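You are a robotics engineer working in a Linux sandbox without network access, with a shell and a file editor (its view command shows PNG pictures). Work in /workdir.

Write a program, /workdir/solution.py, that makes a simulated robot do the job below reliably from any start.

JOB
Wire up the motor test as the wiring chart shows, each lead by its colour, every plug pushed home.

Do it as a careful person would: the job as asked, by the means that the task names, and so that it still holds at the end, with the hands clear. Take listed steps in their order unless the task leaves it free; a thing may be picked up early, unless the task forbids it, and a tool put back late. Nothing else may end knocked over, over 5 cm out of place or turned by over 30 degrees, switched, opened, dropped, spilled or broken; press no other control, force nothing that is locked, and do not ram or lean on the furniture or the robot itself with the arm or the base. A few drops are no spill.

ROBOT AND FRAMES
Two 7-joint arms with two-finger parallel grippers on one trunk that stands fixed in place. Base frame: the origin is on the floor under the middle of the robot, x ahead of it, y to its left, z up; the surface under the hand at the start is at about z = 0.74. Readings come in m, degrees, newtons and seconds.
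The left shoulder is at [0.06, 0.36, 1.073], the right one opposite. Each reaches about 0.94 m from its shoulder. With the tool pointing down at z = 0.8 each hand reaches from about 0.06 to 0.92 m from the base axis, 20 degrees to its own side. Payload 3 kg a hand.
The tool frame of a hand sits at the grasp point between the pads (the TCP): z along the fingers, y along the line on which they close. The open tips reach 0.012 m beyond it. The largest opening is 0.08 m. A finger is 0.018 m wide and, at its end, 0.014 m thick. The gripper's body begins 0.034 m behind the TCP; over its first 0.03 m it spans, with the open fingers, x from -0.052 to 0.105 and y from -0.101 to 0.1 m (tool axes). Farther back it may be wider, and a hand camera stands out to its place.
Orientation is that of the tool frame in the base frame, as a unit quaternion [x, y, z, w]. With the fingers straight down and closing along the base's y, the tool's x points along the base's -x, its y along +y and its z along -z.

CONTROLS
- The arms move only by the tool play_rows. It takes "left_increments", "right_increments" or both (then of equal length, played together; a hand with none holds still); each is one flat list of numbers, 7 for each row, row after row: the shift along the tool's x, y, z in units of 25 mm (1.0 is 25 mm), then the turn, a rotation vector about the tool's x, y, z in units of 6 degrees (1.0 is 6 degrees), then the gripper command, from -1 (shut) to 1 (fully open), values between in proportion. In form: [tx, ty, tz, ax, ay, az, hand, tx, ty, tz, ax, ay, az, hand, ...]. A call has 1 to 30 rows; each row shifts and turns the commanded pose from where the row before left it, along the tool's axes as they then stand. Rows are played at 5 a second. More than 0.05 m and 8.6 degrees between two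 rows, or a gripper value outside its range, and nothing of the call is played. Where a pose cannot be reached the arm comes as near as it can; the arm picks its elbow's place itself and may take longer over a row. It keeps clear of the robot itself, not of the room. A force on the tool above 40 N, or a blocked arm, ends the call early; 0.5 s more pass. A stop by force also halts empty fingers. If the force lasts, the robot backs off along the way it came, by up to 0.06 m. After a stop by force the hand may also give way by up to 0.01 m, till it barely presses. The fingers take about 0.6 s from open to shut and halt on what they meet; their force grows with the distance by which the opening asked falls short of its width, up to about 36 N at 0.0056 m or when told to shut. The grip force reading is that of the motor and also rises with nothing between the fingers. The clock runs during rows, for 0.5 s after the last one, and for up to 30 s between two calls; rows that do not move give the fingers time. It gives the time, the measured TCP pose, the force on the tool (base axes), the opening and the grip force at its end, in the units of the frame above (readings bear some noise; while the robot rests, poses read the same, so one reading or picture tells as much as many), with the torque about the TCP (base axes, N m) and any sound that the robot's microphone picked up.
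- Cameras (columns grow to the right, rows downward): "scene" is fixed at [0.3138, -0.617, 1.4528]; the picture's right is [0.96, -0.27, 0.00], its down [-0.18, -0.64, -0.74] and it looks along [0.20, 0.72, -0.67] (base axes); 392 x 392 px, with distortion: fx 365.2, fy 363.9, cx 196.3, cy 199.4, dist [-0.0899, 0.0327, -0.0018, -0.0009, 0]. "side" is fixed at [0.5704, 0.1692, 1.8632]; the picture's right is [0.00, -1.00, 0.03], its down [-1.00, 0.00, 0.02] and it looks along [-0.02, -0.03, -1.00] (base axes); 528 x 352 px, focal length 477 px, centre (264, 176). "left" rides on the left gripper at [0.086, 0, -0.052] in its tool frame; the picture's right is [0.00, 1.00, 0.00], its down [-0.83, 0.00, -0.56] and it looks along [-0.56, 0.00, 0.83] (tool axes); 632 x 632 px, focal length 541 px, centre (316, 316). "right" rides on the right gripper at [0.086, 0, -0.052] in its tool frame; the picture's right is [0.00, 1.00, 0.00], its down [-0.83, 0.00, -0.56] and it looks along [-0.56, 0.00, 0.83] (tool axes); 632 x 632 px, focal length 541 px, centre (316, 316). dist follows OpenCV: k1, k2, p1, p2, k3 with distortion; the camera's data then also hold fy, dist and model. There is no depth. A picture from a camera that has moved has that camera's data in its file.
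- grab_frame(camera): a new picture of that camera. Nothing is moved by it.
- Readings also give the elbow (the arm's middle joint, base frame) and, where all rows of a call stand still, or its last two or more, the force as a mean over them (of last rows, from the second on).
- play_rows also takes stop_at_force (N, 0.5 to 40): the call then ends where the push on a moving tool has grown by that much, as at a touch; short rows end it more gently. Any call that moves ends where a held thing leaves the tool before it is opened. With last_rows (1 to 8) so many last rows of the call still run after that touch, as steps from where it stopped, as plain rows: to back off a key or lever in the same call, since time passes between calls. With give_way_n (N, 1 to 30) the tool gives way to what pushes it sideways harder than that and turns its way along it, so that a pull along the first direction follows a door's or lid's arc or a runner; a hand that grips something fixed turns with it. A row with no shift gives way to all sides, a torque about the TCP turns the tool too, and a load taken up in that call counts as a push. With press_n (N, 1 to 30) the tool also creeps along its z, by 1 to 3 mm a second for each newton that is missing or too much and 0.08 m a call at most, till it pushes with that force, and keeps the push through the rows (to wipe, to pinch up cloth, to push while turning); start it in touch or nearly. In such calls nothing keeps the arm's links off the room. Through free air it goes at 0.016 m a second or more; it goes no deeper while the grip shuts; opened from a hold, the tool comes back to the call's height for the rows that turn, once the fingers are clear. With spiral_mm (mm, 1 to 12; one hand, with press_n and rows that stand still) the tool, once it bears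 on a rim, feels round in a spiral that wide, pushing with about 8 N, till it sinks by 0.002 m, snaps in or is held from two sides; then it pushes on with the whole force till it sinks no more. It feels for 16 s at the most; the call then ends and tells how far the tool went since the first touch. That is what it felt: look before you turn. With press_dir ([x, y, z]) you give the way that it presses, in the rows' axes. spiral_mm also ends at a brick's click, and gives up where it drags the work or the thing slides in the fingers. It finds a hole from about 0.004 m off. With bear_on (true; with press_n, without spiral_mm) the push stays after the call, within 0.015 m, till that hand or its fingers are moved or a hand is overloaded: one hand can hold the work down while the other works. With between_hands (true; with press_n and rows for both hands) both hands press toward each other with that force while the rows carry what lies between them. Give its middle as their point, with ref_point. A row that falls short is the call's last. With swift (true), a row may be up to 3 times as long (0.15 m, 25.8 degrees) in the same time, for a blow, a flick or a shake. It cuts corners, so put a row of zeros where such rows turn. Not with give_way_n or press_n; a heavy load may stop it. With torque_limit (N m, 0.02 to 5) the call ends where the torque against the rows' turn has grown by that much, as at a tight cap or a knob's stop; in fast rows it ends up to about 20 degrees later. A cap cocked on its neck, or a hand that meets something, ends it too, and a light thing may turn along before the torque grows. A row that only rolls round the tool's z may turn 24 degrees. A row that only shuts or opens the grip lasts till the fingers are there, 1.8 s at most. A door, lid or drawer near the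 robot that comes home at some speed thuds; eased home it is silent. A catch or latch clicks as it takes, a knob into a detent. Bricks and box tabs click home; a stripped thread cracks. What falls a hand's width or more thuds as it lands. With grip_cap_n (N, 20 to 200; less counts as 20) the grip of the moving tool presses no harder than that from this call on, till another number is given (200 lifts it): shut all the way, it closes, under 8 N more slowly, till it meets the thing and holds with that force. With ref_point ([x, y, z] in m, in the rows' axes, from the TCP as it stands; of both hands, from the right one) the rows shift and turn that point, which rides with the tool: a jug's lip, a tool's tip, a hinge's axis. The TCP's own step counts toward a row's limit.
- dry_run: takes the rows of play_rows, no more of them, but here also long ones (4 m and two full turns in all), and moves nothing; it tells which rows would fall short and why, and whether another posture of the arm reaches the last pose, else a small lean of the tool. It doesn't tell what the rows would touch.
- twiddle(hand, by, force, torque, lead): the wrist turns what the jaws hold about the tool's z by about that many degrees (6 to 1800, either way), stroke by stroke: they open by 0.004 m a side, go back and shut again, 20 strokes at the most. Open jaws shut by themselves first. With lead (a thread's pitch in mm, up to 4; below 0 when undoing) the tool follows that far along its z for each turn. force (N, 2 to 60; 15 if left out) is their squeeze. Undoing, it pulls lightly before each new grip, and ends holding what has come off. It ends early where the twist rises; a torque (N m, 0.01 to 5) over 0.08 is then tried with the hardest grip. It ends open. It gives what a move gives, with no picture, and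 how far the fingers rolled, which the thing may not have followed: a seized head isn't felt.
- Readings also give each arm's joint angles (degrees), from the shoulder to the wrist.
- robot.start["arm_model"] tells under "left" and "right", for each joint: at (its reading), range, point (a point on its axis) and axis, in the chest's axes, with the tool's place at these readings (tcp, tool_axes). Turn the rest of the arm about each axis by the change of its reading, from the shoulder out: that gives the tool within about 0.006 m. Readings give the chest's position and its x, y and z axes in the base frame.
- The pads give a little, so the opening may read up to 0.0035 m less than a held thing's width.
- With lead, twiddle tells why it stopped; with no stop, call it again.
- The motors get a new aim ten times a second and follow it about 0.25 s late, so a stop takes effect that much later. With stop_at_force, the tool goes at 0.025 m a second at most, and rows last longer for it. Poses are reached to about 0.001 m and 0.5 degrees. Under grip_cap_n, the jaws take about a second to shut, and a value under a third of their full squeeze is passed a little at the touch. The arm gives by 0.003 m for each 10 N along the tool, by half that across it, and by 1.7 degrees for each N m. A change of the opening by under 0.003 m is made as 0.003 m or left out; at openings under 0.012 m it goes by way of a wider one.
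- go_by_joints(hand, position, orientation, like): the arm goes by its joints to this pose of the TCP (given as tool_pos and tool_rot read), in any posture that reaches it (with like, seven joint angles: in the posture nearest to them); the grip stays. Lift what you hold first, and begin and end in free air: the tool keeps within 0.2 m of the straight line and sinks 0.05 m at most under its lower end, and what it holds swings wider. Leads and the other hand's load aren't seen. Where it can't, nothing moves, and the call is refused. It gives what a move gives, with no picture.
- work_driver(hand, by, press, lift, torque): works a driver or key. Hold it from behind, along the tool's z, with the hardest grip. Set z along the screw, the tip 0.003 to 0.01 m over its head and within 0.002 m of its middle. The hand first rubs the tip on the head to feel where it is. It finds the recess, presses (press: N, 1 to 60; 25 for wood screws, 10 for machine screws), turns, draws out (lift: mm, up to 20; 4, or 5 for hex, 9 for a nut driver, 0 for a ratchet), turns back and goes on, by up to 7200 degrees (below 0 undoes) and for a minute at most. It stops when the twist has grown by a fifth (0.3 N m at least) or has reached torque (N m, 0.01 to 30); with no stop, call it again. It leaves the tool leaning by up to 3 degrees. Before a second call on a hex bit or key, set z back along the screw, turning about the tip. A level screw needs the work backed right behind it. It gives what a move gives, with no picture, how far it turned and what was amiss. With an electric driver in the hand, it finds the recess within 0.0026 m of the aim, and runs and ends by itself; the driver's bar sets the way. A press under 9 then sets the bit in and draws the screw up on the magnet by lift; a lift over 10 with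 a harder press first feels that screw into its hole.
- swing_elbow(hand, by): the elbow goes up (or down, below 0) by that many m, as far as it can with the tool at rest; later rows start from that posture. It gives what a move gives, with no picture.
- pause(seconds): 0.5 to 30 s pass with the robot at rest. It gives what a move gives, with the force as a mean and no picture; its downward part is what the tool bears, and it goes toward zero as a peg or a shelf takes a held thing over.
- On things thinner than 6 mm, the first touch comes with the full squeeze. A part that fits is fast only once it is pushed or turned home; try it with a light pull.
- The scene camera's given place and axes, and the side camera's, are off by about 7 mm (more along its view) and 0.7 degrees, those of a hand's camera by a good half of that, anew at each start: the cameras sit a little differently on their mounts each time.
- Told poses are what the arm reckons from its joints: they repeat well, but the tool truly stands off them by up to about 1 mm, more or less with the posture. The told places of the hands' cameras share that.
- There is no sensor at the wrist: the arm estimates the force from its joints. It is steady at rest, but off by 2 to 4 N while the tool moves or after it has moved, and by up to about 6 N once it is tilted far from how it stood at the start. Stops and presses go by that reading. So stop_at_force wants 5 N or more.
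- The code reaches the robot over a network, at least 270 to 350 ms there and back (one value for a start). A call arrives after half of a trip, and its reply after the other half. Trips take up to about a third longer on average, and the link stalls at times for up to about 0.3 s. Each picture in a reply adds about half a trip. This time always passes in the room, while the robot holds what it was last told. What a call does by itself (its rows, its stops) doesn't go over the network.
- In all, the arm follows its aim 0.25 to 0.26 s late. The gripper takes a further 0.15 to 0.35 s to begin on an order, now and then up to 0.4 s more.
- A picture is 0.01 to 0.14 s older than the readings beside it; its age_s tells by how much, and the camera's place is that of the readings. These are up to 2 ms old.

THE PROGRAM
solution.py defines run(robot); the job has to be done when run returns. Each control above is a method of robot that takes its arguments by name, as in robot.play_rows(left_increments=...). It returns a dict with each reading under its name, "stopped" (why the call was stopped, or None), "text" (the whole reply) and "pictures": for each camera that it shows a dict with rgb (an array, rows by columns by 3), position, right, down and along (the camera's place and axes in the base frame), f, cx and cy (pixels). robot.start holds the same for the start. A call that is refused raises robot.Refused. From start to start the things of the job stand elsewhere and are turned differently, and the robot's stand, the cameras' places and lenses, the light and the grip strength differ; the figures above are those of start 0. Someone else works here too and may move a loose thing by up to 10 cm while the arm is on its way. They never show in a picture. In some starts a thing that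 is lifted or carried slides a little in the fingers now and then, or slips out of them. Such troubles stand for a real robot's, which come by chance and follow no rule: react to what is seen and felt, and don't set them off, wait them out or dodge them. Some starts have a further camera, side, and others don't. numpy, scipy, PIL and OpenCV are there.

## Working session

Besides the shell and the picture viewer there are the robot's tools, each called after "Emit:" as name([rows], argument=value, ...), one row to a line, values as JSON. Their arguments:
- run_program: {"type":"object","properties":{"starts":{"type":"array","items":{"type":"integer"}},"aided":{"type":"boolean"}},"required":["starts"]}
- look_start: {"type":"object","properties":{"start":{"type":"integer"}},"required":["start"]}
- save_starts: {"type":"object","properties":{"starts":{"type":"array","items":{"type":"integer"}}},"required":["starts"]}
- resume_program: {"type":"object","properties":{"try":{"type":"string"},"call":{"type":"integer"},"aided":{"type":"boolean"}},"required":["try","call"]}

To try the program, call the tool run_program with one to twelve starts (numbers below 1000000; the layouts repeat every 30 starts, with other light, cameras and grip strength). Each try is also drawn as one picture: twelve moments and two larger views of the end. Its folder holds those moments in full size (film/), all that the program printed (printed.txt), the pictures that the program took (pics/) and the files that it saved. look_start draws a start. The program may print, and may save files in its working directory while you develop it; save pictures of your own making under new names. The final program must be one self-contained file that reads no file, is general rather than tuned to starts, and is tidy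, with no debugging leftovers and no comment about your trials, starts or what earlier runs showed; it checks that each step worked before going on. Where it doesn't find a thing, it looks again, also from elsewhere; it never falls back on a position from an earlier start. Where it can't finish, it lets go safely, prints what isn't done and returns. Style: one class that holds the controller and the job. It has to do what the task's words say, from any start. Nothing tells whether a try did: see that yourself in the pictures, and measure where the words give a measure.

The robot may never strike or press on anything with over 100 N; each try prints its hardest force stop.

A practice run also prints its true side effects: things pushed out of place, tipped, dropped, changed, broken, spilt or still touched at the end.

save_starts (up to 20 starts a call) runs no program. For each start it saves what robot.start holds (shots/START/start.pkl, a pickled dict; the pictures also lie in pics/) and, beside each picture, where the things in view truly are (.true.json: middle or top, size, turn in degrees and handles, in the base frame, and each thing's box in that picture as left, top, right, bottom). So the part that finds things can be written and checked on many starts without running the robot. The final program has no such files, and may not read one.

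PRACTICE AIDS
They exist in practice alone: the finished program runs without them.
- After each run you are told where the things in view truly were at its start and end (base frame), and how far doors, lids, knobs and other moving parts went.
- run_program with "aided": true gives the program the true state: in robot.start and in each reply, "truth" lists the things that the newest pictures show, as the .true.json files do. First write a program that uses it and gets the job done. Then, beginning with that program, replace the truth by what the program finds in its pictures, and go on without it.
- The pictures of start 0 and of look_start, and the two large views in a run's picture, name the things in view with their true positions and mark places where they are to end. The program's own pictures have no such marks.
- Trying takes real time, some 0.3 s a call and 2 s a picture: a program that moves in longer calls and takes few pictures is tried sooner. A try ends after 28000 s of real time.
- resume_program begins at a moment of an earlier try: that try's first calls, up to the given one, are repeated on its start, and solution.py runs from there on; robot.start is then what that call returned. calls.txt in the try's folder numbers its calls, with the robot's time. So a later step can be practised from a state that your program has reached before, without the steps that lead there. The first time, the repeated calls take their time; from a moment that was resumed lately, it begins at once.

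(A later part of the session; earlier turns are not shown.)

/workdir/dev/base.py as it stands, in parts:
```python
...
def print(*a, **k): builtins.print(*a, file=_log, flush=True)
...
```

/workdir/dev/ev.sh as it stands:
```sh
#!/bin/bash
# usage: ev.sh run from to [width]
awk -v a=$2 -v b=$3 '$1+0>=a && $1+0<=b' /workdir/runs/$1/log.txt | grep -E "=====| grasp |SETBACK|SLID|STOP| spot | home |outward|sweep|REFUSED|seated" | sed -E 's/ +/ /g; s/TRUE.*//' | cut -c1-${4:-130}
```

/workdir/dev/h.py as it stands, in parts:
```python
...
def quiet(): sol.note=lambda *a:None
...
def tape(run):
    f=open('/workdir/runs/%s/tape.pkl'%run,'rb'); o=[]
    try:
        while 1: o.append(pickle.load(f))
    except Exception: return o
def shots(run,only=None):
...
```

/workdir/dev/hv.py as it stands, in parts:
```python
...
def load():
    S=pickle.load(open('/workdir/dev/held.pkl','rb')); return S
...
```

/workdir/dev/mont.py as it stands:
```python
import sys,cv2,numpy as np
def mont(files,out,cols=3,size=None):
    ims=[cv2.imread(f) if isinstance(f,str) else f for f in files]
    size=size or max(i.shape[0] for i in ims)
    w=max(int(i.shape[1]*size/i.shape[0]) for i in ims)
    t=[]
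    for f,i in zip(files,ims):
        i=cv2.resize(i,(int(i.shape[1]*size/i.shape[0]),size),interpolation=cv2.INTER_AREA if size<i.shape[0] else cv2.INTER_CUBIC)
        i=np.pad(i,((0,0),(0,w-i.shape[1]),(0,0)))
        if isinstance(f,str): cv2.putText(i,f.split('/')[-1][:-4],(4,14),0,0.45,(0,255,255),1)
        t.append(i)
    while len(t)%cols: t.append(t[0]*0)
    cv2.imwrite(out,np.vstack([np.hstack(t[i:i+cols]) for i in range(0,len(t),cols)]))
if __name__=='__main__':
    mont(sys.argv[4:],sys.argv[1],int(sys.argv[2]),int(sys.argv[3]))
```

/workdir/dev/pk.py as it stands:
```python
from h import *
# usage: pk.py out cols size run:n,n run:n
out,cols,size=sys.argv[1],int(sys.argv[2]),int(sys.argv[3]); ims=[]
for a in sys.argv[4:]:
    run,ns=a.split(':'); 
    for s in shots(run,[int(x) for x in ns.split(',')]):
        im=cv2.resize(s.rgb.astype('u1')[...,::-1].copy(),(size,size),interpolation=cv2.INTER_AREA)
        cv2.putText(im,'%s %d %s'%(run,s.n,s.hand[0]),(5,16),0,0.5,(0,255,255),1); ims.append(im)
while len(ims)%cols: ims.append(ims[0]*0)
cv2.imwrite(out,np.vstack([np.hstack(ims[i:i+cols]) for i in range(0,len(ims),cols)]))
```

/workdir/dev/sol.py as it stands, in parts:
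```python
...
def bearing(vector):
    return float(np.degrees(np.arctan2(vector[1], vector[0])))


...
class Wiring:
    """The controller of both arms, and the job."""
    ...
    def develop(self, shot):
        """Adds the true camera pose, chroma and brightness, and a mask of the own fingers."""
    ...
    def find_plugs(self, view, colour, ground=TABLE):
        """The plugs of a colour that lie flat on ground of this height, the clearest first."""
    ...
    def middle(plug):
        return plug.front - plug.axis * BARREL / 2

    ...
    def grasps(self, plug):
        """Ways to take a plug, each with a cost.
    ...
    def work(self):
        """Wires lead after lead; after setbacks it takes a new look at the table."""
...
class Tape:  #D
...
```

View /workdir/v/a.png

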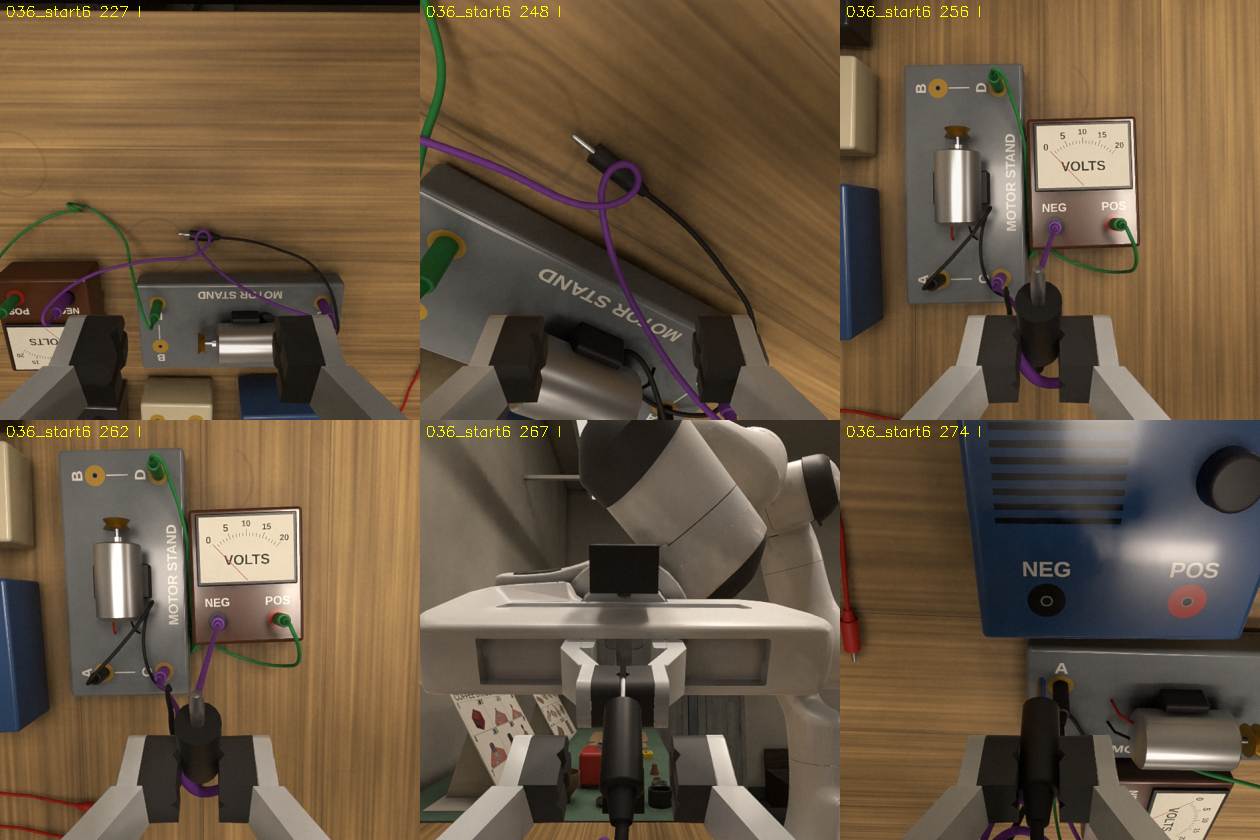

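```bash
cd /workdir; dev/ev.sh 036_start12 0 380 140; awk '$1+0>=180 && $1+0<=235' runs/036_start12/log.txt | grep -E "held|ring|peck|press|rise|insert" | sed -E 's/ +/ /g' | cut -c1-150; cd dev; python3 - <<'E'
from h import *
print([s.n for s in shots('036_start12') if 150<s.n<545])
E
```

```text
 15 36 ===== green ['stand D', 'voltmeter POS']
 17 48 grasp green left [0.4299 0.1875 0.755 ] [5. 0. 0.] 0 cost 8.6 score 0.84 [0.4299 0.1875 0.7458] -175 
 21 57 outward {'supply', 'stand'} 9 [0.7061 0.2983 0.811 ] 0.85
 32 89 spot [0.38 0.24 0.746] cost 0.2 room 0.129 apart 0.063 anchor 0.277 cramped 0.000
 34 125 spot [0.42 0.46 0.746] cost 0.1 room 0.126 apart 0.073 anchor 0.224 cramped 0.000
 56 188 ===== green ['stand D', 'voltmeter POS']
 60 212 grasp green left [0.3782 0.2547 0.7552] [66. 0. 0.] 0 cost 1.5 score 0.83 [0.3782 0.2547 0.746 ] -114 
 67 232 spot [0.36 0.16 0.746] cost 0.1 room 0.125 apart 0.070 anchor 0.230 cramped 0.000
 89 287 home stand D True [ 0.3 0.4 13.1] tip_error 1.4
 91 292 ===== green ['voltmeter POS']
 99 346 grasp green left [0.4249 0.1347 0.755 ] [40. 0. 0.] 0 cost 1.0 score 0.97 [0.4249 0.1347 0.7458] -140 
125 408 home voltmeter POS True [ 0.9 0.2 14.7] tip_error 1.9
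127 413 ===== purple ['stand C', 'voltmeter NEG']
131 422 grasp purple right [ 0.5597 -0.2971 0.7551] [-0. 0. 0.] 0 cost 5.0 score 0.89 [ 0.556 -0.2987 0.7459] -156 
137 439 spot [ 0.4 -0.3 0.746] cost 0.0 room 0.136 apart 0.082 anchor 0.239 cramped 0.000
160 494 home voltmeter NEG True [ 1.2 0.1 13.6] tip_error 1.7
162 498 ===== purple ['stand C']
168 511 grasp purple right [ 0.445 -0.3508 0.7551] [89. 0. 0.] 0 cost 1.9 score 0.84 [ 0.445 -0.3508 0.7459] -91 
201 584 home stand C True [ 0.2 0.2 13.9] tip_error 1.6
203 588 ===== black ['supply NEG', 'stand A']
207 630 grasp black left [ 0.4614 -0.2557 0.755 ] [-9. 3. 0.] 0 cost 3.4 score 0.88 [ 0.4615 -0.2552 0.7458] 171 
213 646 spot [0.36 0.14 0.746] cost 0.0 room 0.122 apart 0.207 anchor 0.240 cramped 0.000
235 700 home stand A True [ 0.4 0.4 13.7] tip_error 1.7
237 704 ===== black ['supply NEG']
243 723 grasp black right [0.3434 0.2863 0.7551] [141. 0. 0.] 0 cost 14.4 score 0.93 [0.3434 0.2863 0.7459] 141 
249 741 spot [0.38 0.08 0.746] cost 0.0 room 0.124 apart 0.259 anchor 0.240 cramped 0.000
255 758 ===== black ['supply NEG']
261 772 grasp black left [0.3829 0.0739 0.755 ] [17. 0. 0.] 0 cost 2.1 score 0.76 [0.3829 0.0739 0.7458] -163 
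287 835 home supply NEG True [ 0.7 -0.1 15. ] tip_error 2.3
289 840 ===== blue ['ammeter NEG', 'stand B']
292 847 grasp blue left [0.5805 0.4137 0.7552] [-15. 0. 0.] 0 cost 3.2 score 0.91 [0.5805 0.4137 0.746 ] 177 
298 864 spot [0.36 0.08 0.746] cost 0.0 room 0.119 apart 0.264 anchor 0.238 cramped 0.000
322 920 home stand B True [ 0.4 0.1 13.3] tip_error 1.8
324 925 ===== blue ['ammeter NEG']
330 939 grasp blue right [0.4052 0.1616 0.755 ] [-36. 0. 0.] 0 cost 1.9 score 0.87 [0.4052 0.1616 0.7458] 144 
357 1003 home ammeter NEG True [ 0.2 -0.1 13.5] tip_error 1.3
359 1008 ===== red ['supply POS', 'switch IN']
363 1018 grasp red left [0.4549 0.376 0.755 ] [1. 0. 0.] 0 cost 2.5 score 0.94 [0.4549 0.376 0.7458] -167 
370 1035 spot [0.58 0.34 0.746] cost 0.0 room 0.114 apart 0.197 anchor 0.241 cramped 0.000
181 542 held score 0.00 sides 1.00 face 1.00 front [-0.7 2. 23.4] slant 0.3 TRUE []
186 554 insert stand C right yaw 170.0
189 562 held score 3.97 sides 0.69 face 1.00 front [-0.6 -0.2 22. ] slant 0.3 TRUE []
189 562 ring [0.7 1.2 0. ] 0.38
191 565 held score 2.81 sides 0.54 face 0.93 front [-0.9 -0.2 21.7] slant 0.2 TRUE []
191 565 ring [-0.2 0.4 0. ] 0.33
194 572 peck (0, 0) start [0.5 0.2 3.4] end [ 0. 0.5 -0.6] depth 0.6 F [ 0.9 -2.5 10.3]
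198 578 peck (0, 0) start [ 0.3 -1. 2.5] end [ 0.4 -0.1 -2.2] depth 2.8 F [-2.2 -4.3 8.7]
199 580 peck (0, 0) start [ 0.3 -1. 2.5] end [ 0.6 -0.2 -6.3] depth 6.9 F [-1.5 -3. 7. ]
200 582 press 26 True [0.5319 0.203 0.7592] F [ 0.2 -3.1 27.2] w 0.0112
201 584 rise 0.00 None
216 653 held score 3.69 sides 0.24 face 0.86 front [12.9 0.7 8.4] slant 89.2 TRUE [[4.4, -0.0, 8.1, -262.0, 125]]
221 665 held score 0.00 sides 0.84 face 0.08 front [-0.3 0.4 20.7] slant 0.4 TRUE [[-0.2, -0.3, 12.2, -263.0, 125]]
225 676 insert stand A left yaw -153.47134866903397
228 684 held score 3.90 sides 0.25 face 0.97 front [-2.5 -0.2 22.6] slant -0.5 TRUE [[-0.6, -0.1, 12.5, -165.0, 1]]
228 684 ring [-4.3 -1.5 0. ] 0.25
230 688 held score 3.20 sides 0.11 face 0.60 front [-2.7 -0.3 22.7] slant 0.9 TRUE [[-0.3, 0.3, 12.1, -166.0, 1]]
230 688 ring [-0.3 -0.4 0. ] 0.32
232 693 peck (0, 0) start [ 0. -0.4 3.3] end [ 0.1 -0.1 -3.1] depth 3.1 F [3.1 1.2 4.8]
233 694 peck (0, 0) start [ 0. -0.4 3.3] end [ 0.4 -0.2 -6.3] depth 6.3 F [1.2 1.3 7.1]
234 697 press 26 True [0.588 0.2006 0.7594] F [ 2.4 0.8 25.8] w 0.0112
235 700 rise 0.10 None
[152, 154, 165, 168, 176, 181, 189, 191, 207, 216, 221, 228, 230, 240, 243, 259, 261, 268, 273, 280, 282, 292, 301, 306, 314, 316, 328, 330, 337, 342, 350, 352, 363, 373, 378, 386, 388, 399, 402, 410, 415, 423, 425, 427, 438, 447, 452, 459, 461, 471, 474, 482, 487, 494, 496, 508, 509, 511, 512, 514, 515, 519, 520, 524, 526, 530, 534, 538, 540, 542, 544]
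```

View /workdir/runs/036_start12/film.png

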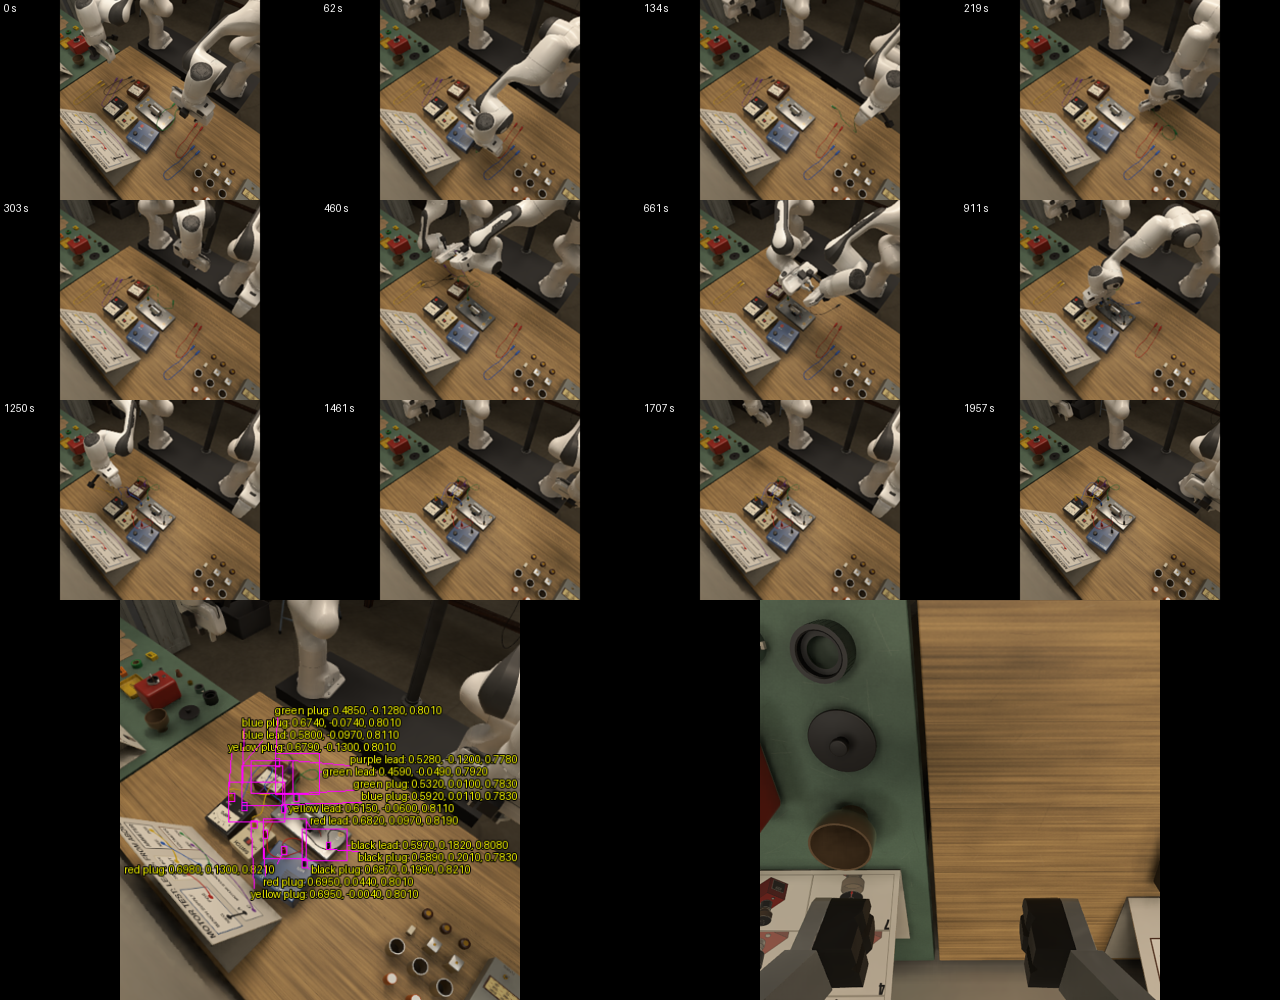

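```bash
cd /workdir; awk '$1+0>=198 && $1+0<=208' runs/036_start12/log.txt | sed -E 's/ +/ /g' | cut -c1-170; cd dev; python3 pk.py ../v/a.png 3 440 036_start12:189,191,207,228,512,515
```

```text
198 578 peck (0, 0) start [ 0.3 -1. 2.5] end [ 0.4 -0.1 -2.2] depth 2.8 F [-2.2 -4.3 8.7]
199 580 peck (0, 0) start [ 0.3 -1. 2.5] end [ 0.6 -0.2 -6.3] depth 6.9 F [-1.5 -3. 7. ]
200 582 press 26 True [0.5319 0.203 0.7592] F [ 0.2 -3.1 27.2] w 0.0112
201 584 rise 0.00 None
201 584 home stand C True [ 0.2 0.2 13.9] tip_error 1.6
202 586 fingers right 0.024 0.0241 0.0
203 588 move right [0.5299 0.2028 0.99 ] [170. -0. 0.] err [ 1.3 -0.3 -0.8] F [ 1.3 -1.1 0.9] w 0.0241 q [ 46 38 6 75 -4 67 -118]
203 588 ===== black ['supply NEG', 'stand A']
204 593 swing right [ 0.42 -0.48 1.1 ] [90. 0. 0.] [ -17 -31 -1 145 -1 66 -108] None
205 627 swing left [ 0.4713 -0.2385 0.97 ] [-13. 0. 0.] [56 38 -1 79 0 63 42] None
206 630 move left [ 0.4713 -0.2385 0.8551] [-13. 0. 0.] err [-0.4 -0.2 0.8] F [2.7 0.4 1.4] w 0.0204 q [56 46 0 82 0 52 42]
207 630 grasp black left [ 0.4614 -0.2557 0.755 ] [-9. 3. 0.] 0 cost 3.4 score 0.88 [ 0.4615 -0.2552 0.7458] 171 TRUE [([0.472, -0.218, 0.746], -36.0, 90), ([0.458, -0.25
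208 634 move left [ 0.4614 -0.2557 0.79 ] [-9. 3. 0.] err [ 0.2 0.8 -0.5] F [ 0.6 2.7 -0.3] w 0.0204 q [58 56 -2 74 -1 52 49]
```

View /workdir/v/a.png

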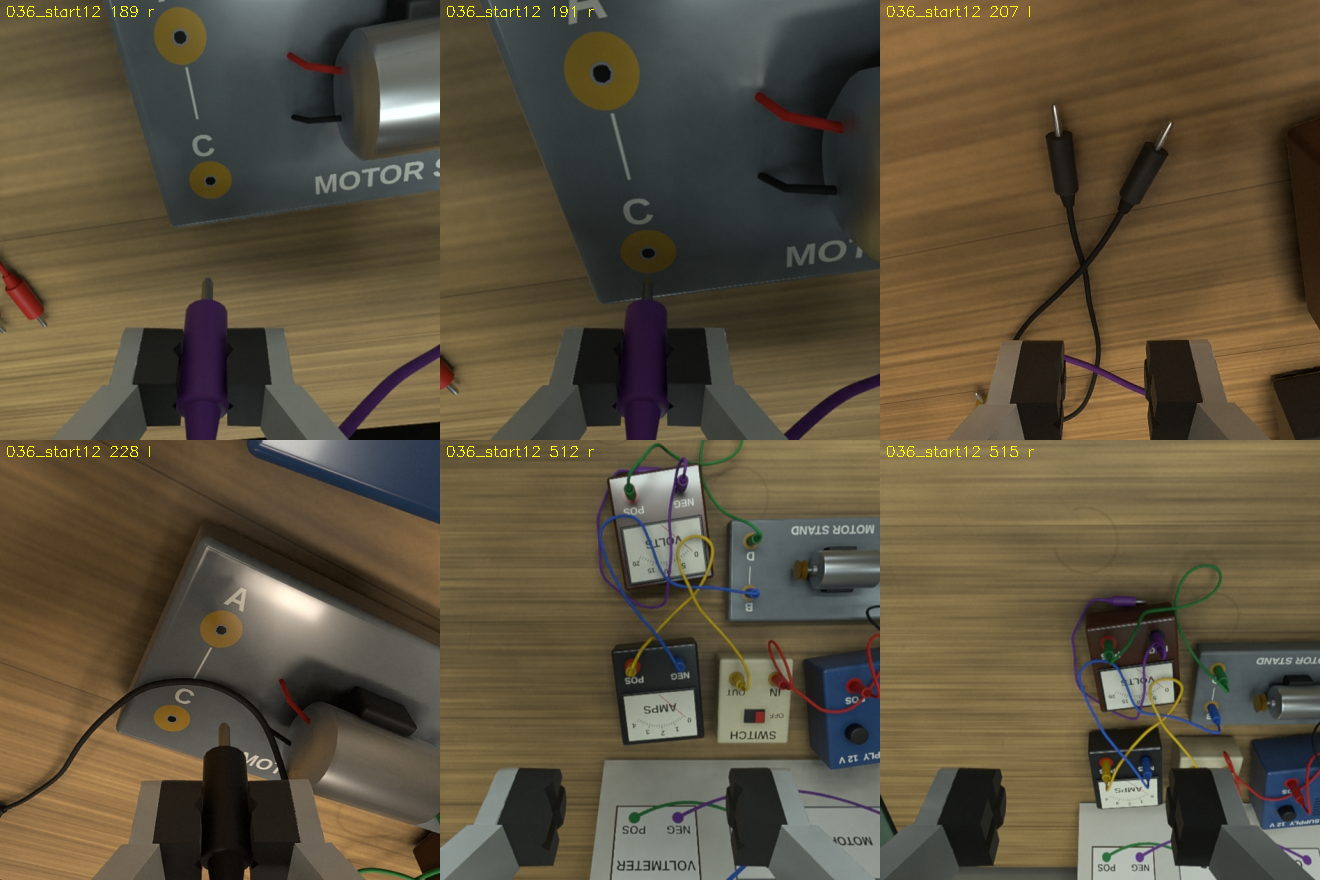

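```bash
cd /workdir; awk '$1+0>=168 && $1+0<=197' runs/036_start12/log.txt | sed -E 's/ +/ /g' | grep -v "peck\|ring\|fingers"| cut -c1-150; cd dev; python3 - <<'E'
from h import *
T=tape('036_start12')
last=None
for n in range(160,230):
    name,kw,r=T[n]
    if isinstance(r,str): continue
    x=[(t['name'][:11],t.get('centre')) for t in r.get('truth') or [] if t['name'].startswith(('purple','volt'))]
    if x!=last or r.get('heard'): print(n,name,x,r.get('heard'))
    last=x
print(T[204][2]['text'][:600])
E
python3 pk.py ../v/a.png 3 440 036_start12:168,176,181
```

```text
168 511 grasp purple right [ 0.445 -0.3508 0.7551] [89. 0. 0.] 0 cost 1.9 score 0.84 [ 0.445 -0.3508 0.7459] -91 TRUE []
169 514 move right [ 0.445 -0.3508 0.7901] [89. 0. 0.] err [-0.9 0.1 0.2] F [0.3 0.9 3.1] w 0.0202 q [ 22 14 -16 157 22 11 -103]
170 517 move right [ 0.445 -0.3508 0.7551] [89. 0. 0.] err [ 0.1 0.8 -0.6] F [-0.1 -0.3 1.5] w 0.0202 q [ 16 22 -8 154 30 6 -110]
172 521 move right [ 0.445 -0.3508 0.8051] [89. 0. 0.] err [-0.8 0.3 -0.1] F [0.2 0.7 1.5] w 0.0107 q [ 27 11 -21 158 18 13 -100]
173 524 move right [ 0.4488 -0.3105 0.97 ] [89. 0. 0.] err [-0.2 -0.5 0.5] F [-0.8 0.8 2. ] w 0.0107 q [ 32 -20 -26 155 -13 44 -72]
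174 528 swing right [ 0.4486 -0.311 0.9705] [-35. 0. 0.] [-16 -20 24 154 11 44 33] None
175 530 move right [ 0.44 -0.1442 1.0286] [-90. 0. 35.] err [1.5 0.4 0.4] F [-0.1 -0.1 1.5] w 0.0109 q [ -7 -21 26 149 57 54 72]
175 530 move left [0.44 0.0813 1.0875] [-90. 0. -75.] err [-0.4 0.4 -1.4] F [ 4.6 -2.5 0.2] w 0.0264 q [ 23 -16 -6 149 88 66 -131]
176 530 held score 3.92 sides 0.54 face 1.00 front [13.3 -0.2 8.8] slant 89.4 TRUE []
177 535 move left [ 0.4414 -0.1124 1.035 ] [-90. 0. -76.] err [ 1.5 -0.3 1. ] F [ 3.4 -1.2 -0.3] w 0.0264 q [ 35 6 7 131 113 51 -140]
180 542 move right [ 0.4414 -0.1452 1.0176] [-90. 0. 124.] err [-0.9 -0.5 0.2] F [-1.3 2.7 4.6] w 0.0298 q [-11 24 10 145 95 120 13]
181 542 held score 0.00 sides 1.00 face 1.00 front [-0.7 2. 23.4] slant 0.3 TRUE []
182 544 move right [ 0.4426 -0.1432 1.0185] [-90. 0. 124.] err [-0.3 0.1 0.2] F [0.1 0.9 3.2] w 0.0298 q [-11 24 11 144 95 120 14]
185 550 move left [ 0.4425 -0.0524 1.0509] [-90. 0. -76.] err [-0.2 0.8 -0. ] F [ 4. -3.5 0.7] w 0.0264 q [ 31 -2 4 139 107 56 -138]
186 554 move right [ 0.4423 -0.1424 1.0185] [-45. 0. 0.] err [ 0.7 -0.3 -0.7] F [0.1 0.8 0.8] w 0.0112 q [ 1 -16 28 143 10 52 67]
186 554 move left [0.42 0.48 1.1 ] [-90. 0. 0.] err [ 2.9 -1.1 1.2] F [0.7 3. 1.5] w 0.0264 q [ -11 -31 -7 144 -4 67 -105]
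186 554 insert stand C right yaw 170.0
187 560 swing right [0.5302 0.2021 0.9681] [170. 0. 0.] [ 48 39 3 77 -2 64 -118] None
188 562 move right [0.5302 0.2021 0.8711] [170. 0. 0.] err [-0.2 0.5 0.7] F [0.6 1.7 3.4] w 0.0112 q [ 47 46 4 80 -4 55 -118]
189 562 held score 3.97 sides 0.69 face 1.00 front [-0.6 -0.2 22. ] slant 0.3 TRUE []
190 565 move right [0.5314 0.2026 0.8213] [170. 0. -0.] err [ 0.3 0. -0.3] F [ 1.7 -1.6 2.9] w 0.0112 q [ 48 51 3 78 -2 51 -119]
191 565 held score 2.81 sides 0.54 face 0.93 front [-0.9 -0.2 21.7] slant 0.2 TRUE []
192 569 move right [0.5314 0.2029 0.81 ] [170. 0. -0.] err [-0.6 -1.1 -0.7] F [-0.4 0.4 2.4] w 0.0112 q [ 48 52 3 79 -2 49 -119]
193 571 move right [0.5314 0.2029 0.81 ] [170. 0. -0.] err [0.3 0.3 0.4] F [-0.5 -0.9 0.8] w 0.0112 q [ 48 52 2 78 -3 50 -118]
196 575 move right [0.531 0.203 0.8094] [170. 0. -0.] err [0.1 1. 0.6] F [-0.6 0.9 1.9] w 0.0112 q [ 48 52 3 78 -3 51 -119]
197 576 move right [0.531 0.203 0.8094] [170. 0. -0.] err [ 0.1 -0.9 -0.5] F [ 0.3 -1.2 1.2] w 0.0112 q [ 48 52 3 78 -3 50 -118]
160 play_rows [('purple lead', [0.458, -0.154, 0.789])] None
161 play_rows [('purple lead', [0.459, -0.154, 0.788])] None
162 play_rows [('purple lead', [0.459, -0.154, 0.789])] None
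172 play_rows [('purple lead', [0.46, -0.153, 0.803])] None
173 play_rows [('purple lead', [0.459, -0.146, 0.859])] None
174 go_by_joints [('purple lead', [0.477, -0.175, 0.865])] None
175 play_rows [('purple lead', [0.469, -0.133, 0.865])] None
179 play_rows [('purple lead', [0.469, -0.133, 0.864])] None
180 play_rows [('purple lead', [0.467, -0.129, 0.863])] None
181 grab_frame [('purple lead', [0.467, -0.128, 0.863])] None
182 play_rows [('purple lead', [0.468, -0.126, 0.864])] None
186 play_rows [('purple lead', [0.472, -0.115, 0.897])] None
187 go_by_joints [('purple lead', [0.496, 0.045, 0.886])] None
188 play_rows [('purple lead', [0.484, 0.044, 0.828])] None
189 grab_frame [('purple lead', [0.484, 0.044, 0.827])] None
190 play_rows [('purple lead', [0.481, 0.043, 0.803])] None
192 play_rows [('purple lead', [0.48, 0.042, 0.798])] None
193 play_rows [('purple lead', [0.481, 0.042, 0.799])] None
194 play_rows [('purple lead', [0.481, 0.042, 0.797])] None
195 play_rows [('purple lead', [0.48, 0.043, 0.8])] None
196 play_rows [('purple lead', [0.481, 0.043, 0.799])] None
197 play_rows [('purple lead', [0.48, 0.042, 0.798])] None
198 play_rows [('purple lead', [0.48, 0.042, 0.796])] None
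199 play_rows [('purple lead', [0.48, 0.042, 0.794])] None
200 play_rows [('purple lead', [0.48, 0.041, 0.792])] snap
201 play_rows [('purple lead', [0.48, 0.042, 0.792])] None
202 play_rows [('purple lead', [0.48, 0.041, 0.792])] None
203 play_rows [('purple lead', [0.502, 0.069, 0.912])] pop
204 go_by_joints [('purple lead', [0.551, -0.176, 0.799])] thud
211 play_rows [('purple lead', [0.554, -0.172, 0.799])] None
212 play_rows [('purple lead', [0.554, -0.178, 0.805])] None
213 play_rows [('purple lead', [0.481, -0.105, 0.904])] None
214 play_rows [('purple lead', [0.528, -0.119, 0.778])] None
clock: 592.6
left_tool_pos: [0.4232, 0.4788, 1.1009]
left_tool_rot: [0.71, 0.705, -0.001, -0.001]
left_ft_force: [0.4, 3.0, 0.0]
left_ft_torque: [-0.29, 0.0, 0.04]
left_opening: 0.0264
left_grasp_force: 0.0
left_joint angles: [-10.7, -30.9, -6.6, 144.3, -3.7, 66.5, -105.3]
left_elbow: [-0.032, 0.3519, 1.3859]
right_tool_pos: [0.4195, -0.4801, 1.0996]
right_tool_rot: [0.708, -0.706, 0.001, 0.0]
right_ft_force: [-0.1, 2.7, 3.6]
right_ft_torque: [-0.19, -0.08, -0.01]
right_opening: 0.0241
right_grasp_force: 0.0
right_joint angles: [-16.8, -31.4, -1.4, 145.2, -0.9, 66.1, -107.8]
right_elbow: [-0.0
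```

View /workdir/v/a.png

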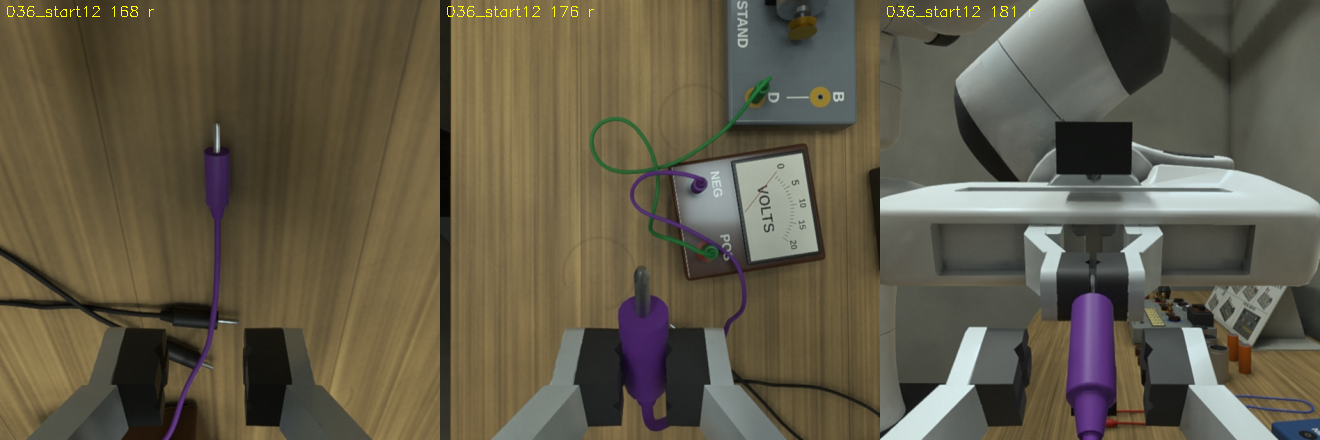

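```bash
cd /workdir/dev; cat > heard.py <<'E'
import sys,glob,pickle,collections
for pat in sys.argv[1:]:
    for d in sorted(glob.glob('/workdir/runs/%s_start*'%pat)):
        try: f=open(d+'/tape.pkl','rb')
        except: continue
        n=0;c=collections.Counter();o=[]
        try:
            while 1:
                name,kw,r=pickle.load(f)
                h=None if isinstance(r,str) else r.get('heard')
                if h:
                    c[h]+=1
                    if h!='snap': o.append((n,h))
                n+=1
        except Exception: pass
        print(d[14:],'snaps',c['snap'],o[:8])
E
python3 heard.py 025 033 034 036
```

```text
025_start14 snaps 5 []
025_start17 snaps 12 []
025_start18 snaps 12 []
025_start19 snaps 12 []
025_start20 snaps 11 []
025_start21 snaps 12 []
025_start22 snaps 12 []
025_start23 snaps 12 []
033_start14 snaps 10 []
033_start20 snaps 12 []
033_start22 snaps 12 []
033_start24 snaps 12 []
033_start25 snaps 12 []
033_start26 snaps 12 []
033_start27 snaps 9 [(34, 'thud, thud')]
033_start28 snaps 9 []
033_start29 snaps 9 []
034_start27 snaps 12 []
034_start29 snaps 12 []
036_start0 snaps 4 []
036_start1 snaps 4 []
036_start12 snaps 12 [(203, 'pop'), (204, 'thud')]
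036_start13 snaps 0 []
036_start14 snaps 0 []
036_start2 snaps 12 []
036_start28 snaps 0 []
036_start3 snaps 1 []
036_start4 snaps 12 []
036_start5 snaps 5 []
036_start6 snaps 11 []
036_start7 snaps 0 []
```

```bash
cd /workdir/dev; cat > t60.py <<'E'
from h import *
import sys
quiet()
class W(Wiring):
    def search(self,colour):
        if self.robot.n>519:
            pickle.dump({k:v for k,v in vars(self).items() if k not in('robot','overview','misses')},open('/tmp/w12.pkl','wb')); raise SystemExit
        return super().search(colour)
W(Tape(None,'/workdir/runs/036_start12',9999)).work()
E
time python3 t60.py; cat > t61.py <<'E'
from h import *
quiet()
w=Wiring.__new__(Wiring); w.__dict__.update(pickle.load(open('/tmp/w12.pkl','rb'))); w.misses=[]
print({k:(b.place,round(b.yaw)) for k,b in w.boxes.items()})
for s in shots('036_start12',[512,515,519,520,524,526,530,534,538,540,542,544]):
    v=w.develop(s); P=w.find_plugs(v,'purple')
    print(s.n,[(w.middle(p).round(3),round(bearing(p.axis)),round(p.score,2),np.round(p.parts,2),len(w.grasps(p))) for p in P])
E
python3 t61.py;  python3 pk.py ../v/a.png 3 440 036_start12:520,524,526
```

```text
{'supply': (array([0.6901, 0.1645, 0.811 ]), 11), 'switch': (array([0.6947, 0.0214, 0.791 ]), 0), 'ammeter': (array([ 0.6745, -0.1016,  0.791 ]), 9), 'voltmeter': (array([ 0.4806, -0.0997,  0.791 ]), 9), 'stand': (array([0.559 , 0.1053, 0.773 ]), 3)}
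512 []
515 [(array([ 0.452, -0.108,  0.746]), 88, np.float64(0.76), array([0.79, 1.  , 0.89]), 0)]
519 []
520 [(array([ 0.452, -0.109,  0.746]), 89, np.float64(0.81), array([0.83, 1.  , 0.92]), 0)]
524 [(array([ 0.453, -0.108,  0.746]), 87, np.float64(0.86), array([0.86, 1.  , 1.  ]), 0)]
526 []
530 [(array([ 0.451, -0.11 ,  0.746]), 87, np.float64(0.82), array([0.85, 1.  , 0.89]), 0)]
534 []
538 []
540 []
542 []
544 []
real	1m33.414s
user	1m31.527s
sys	0m3.140s
```

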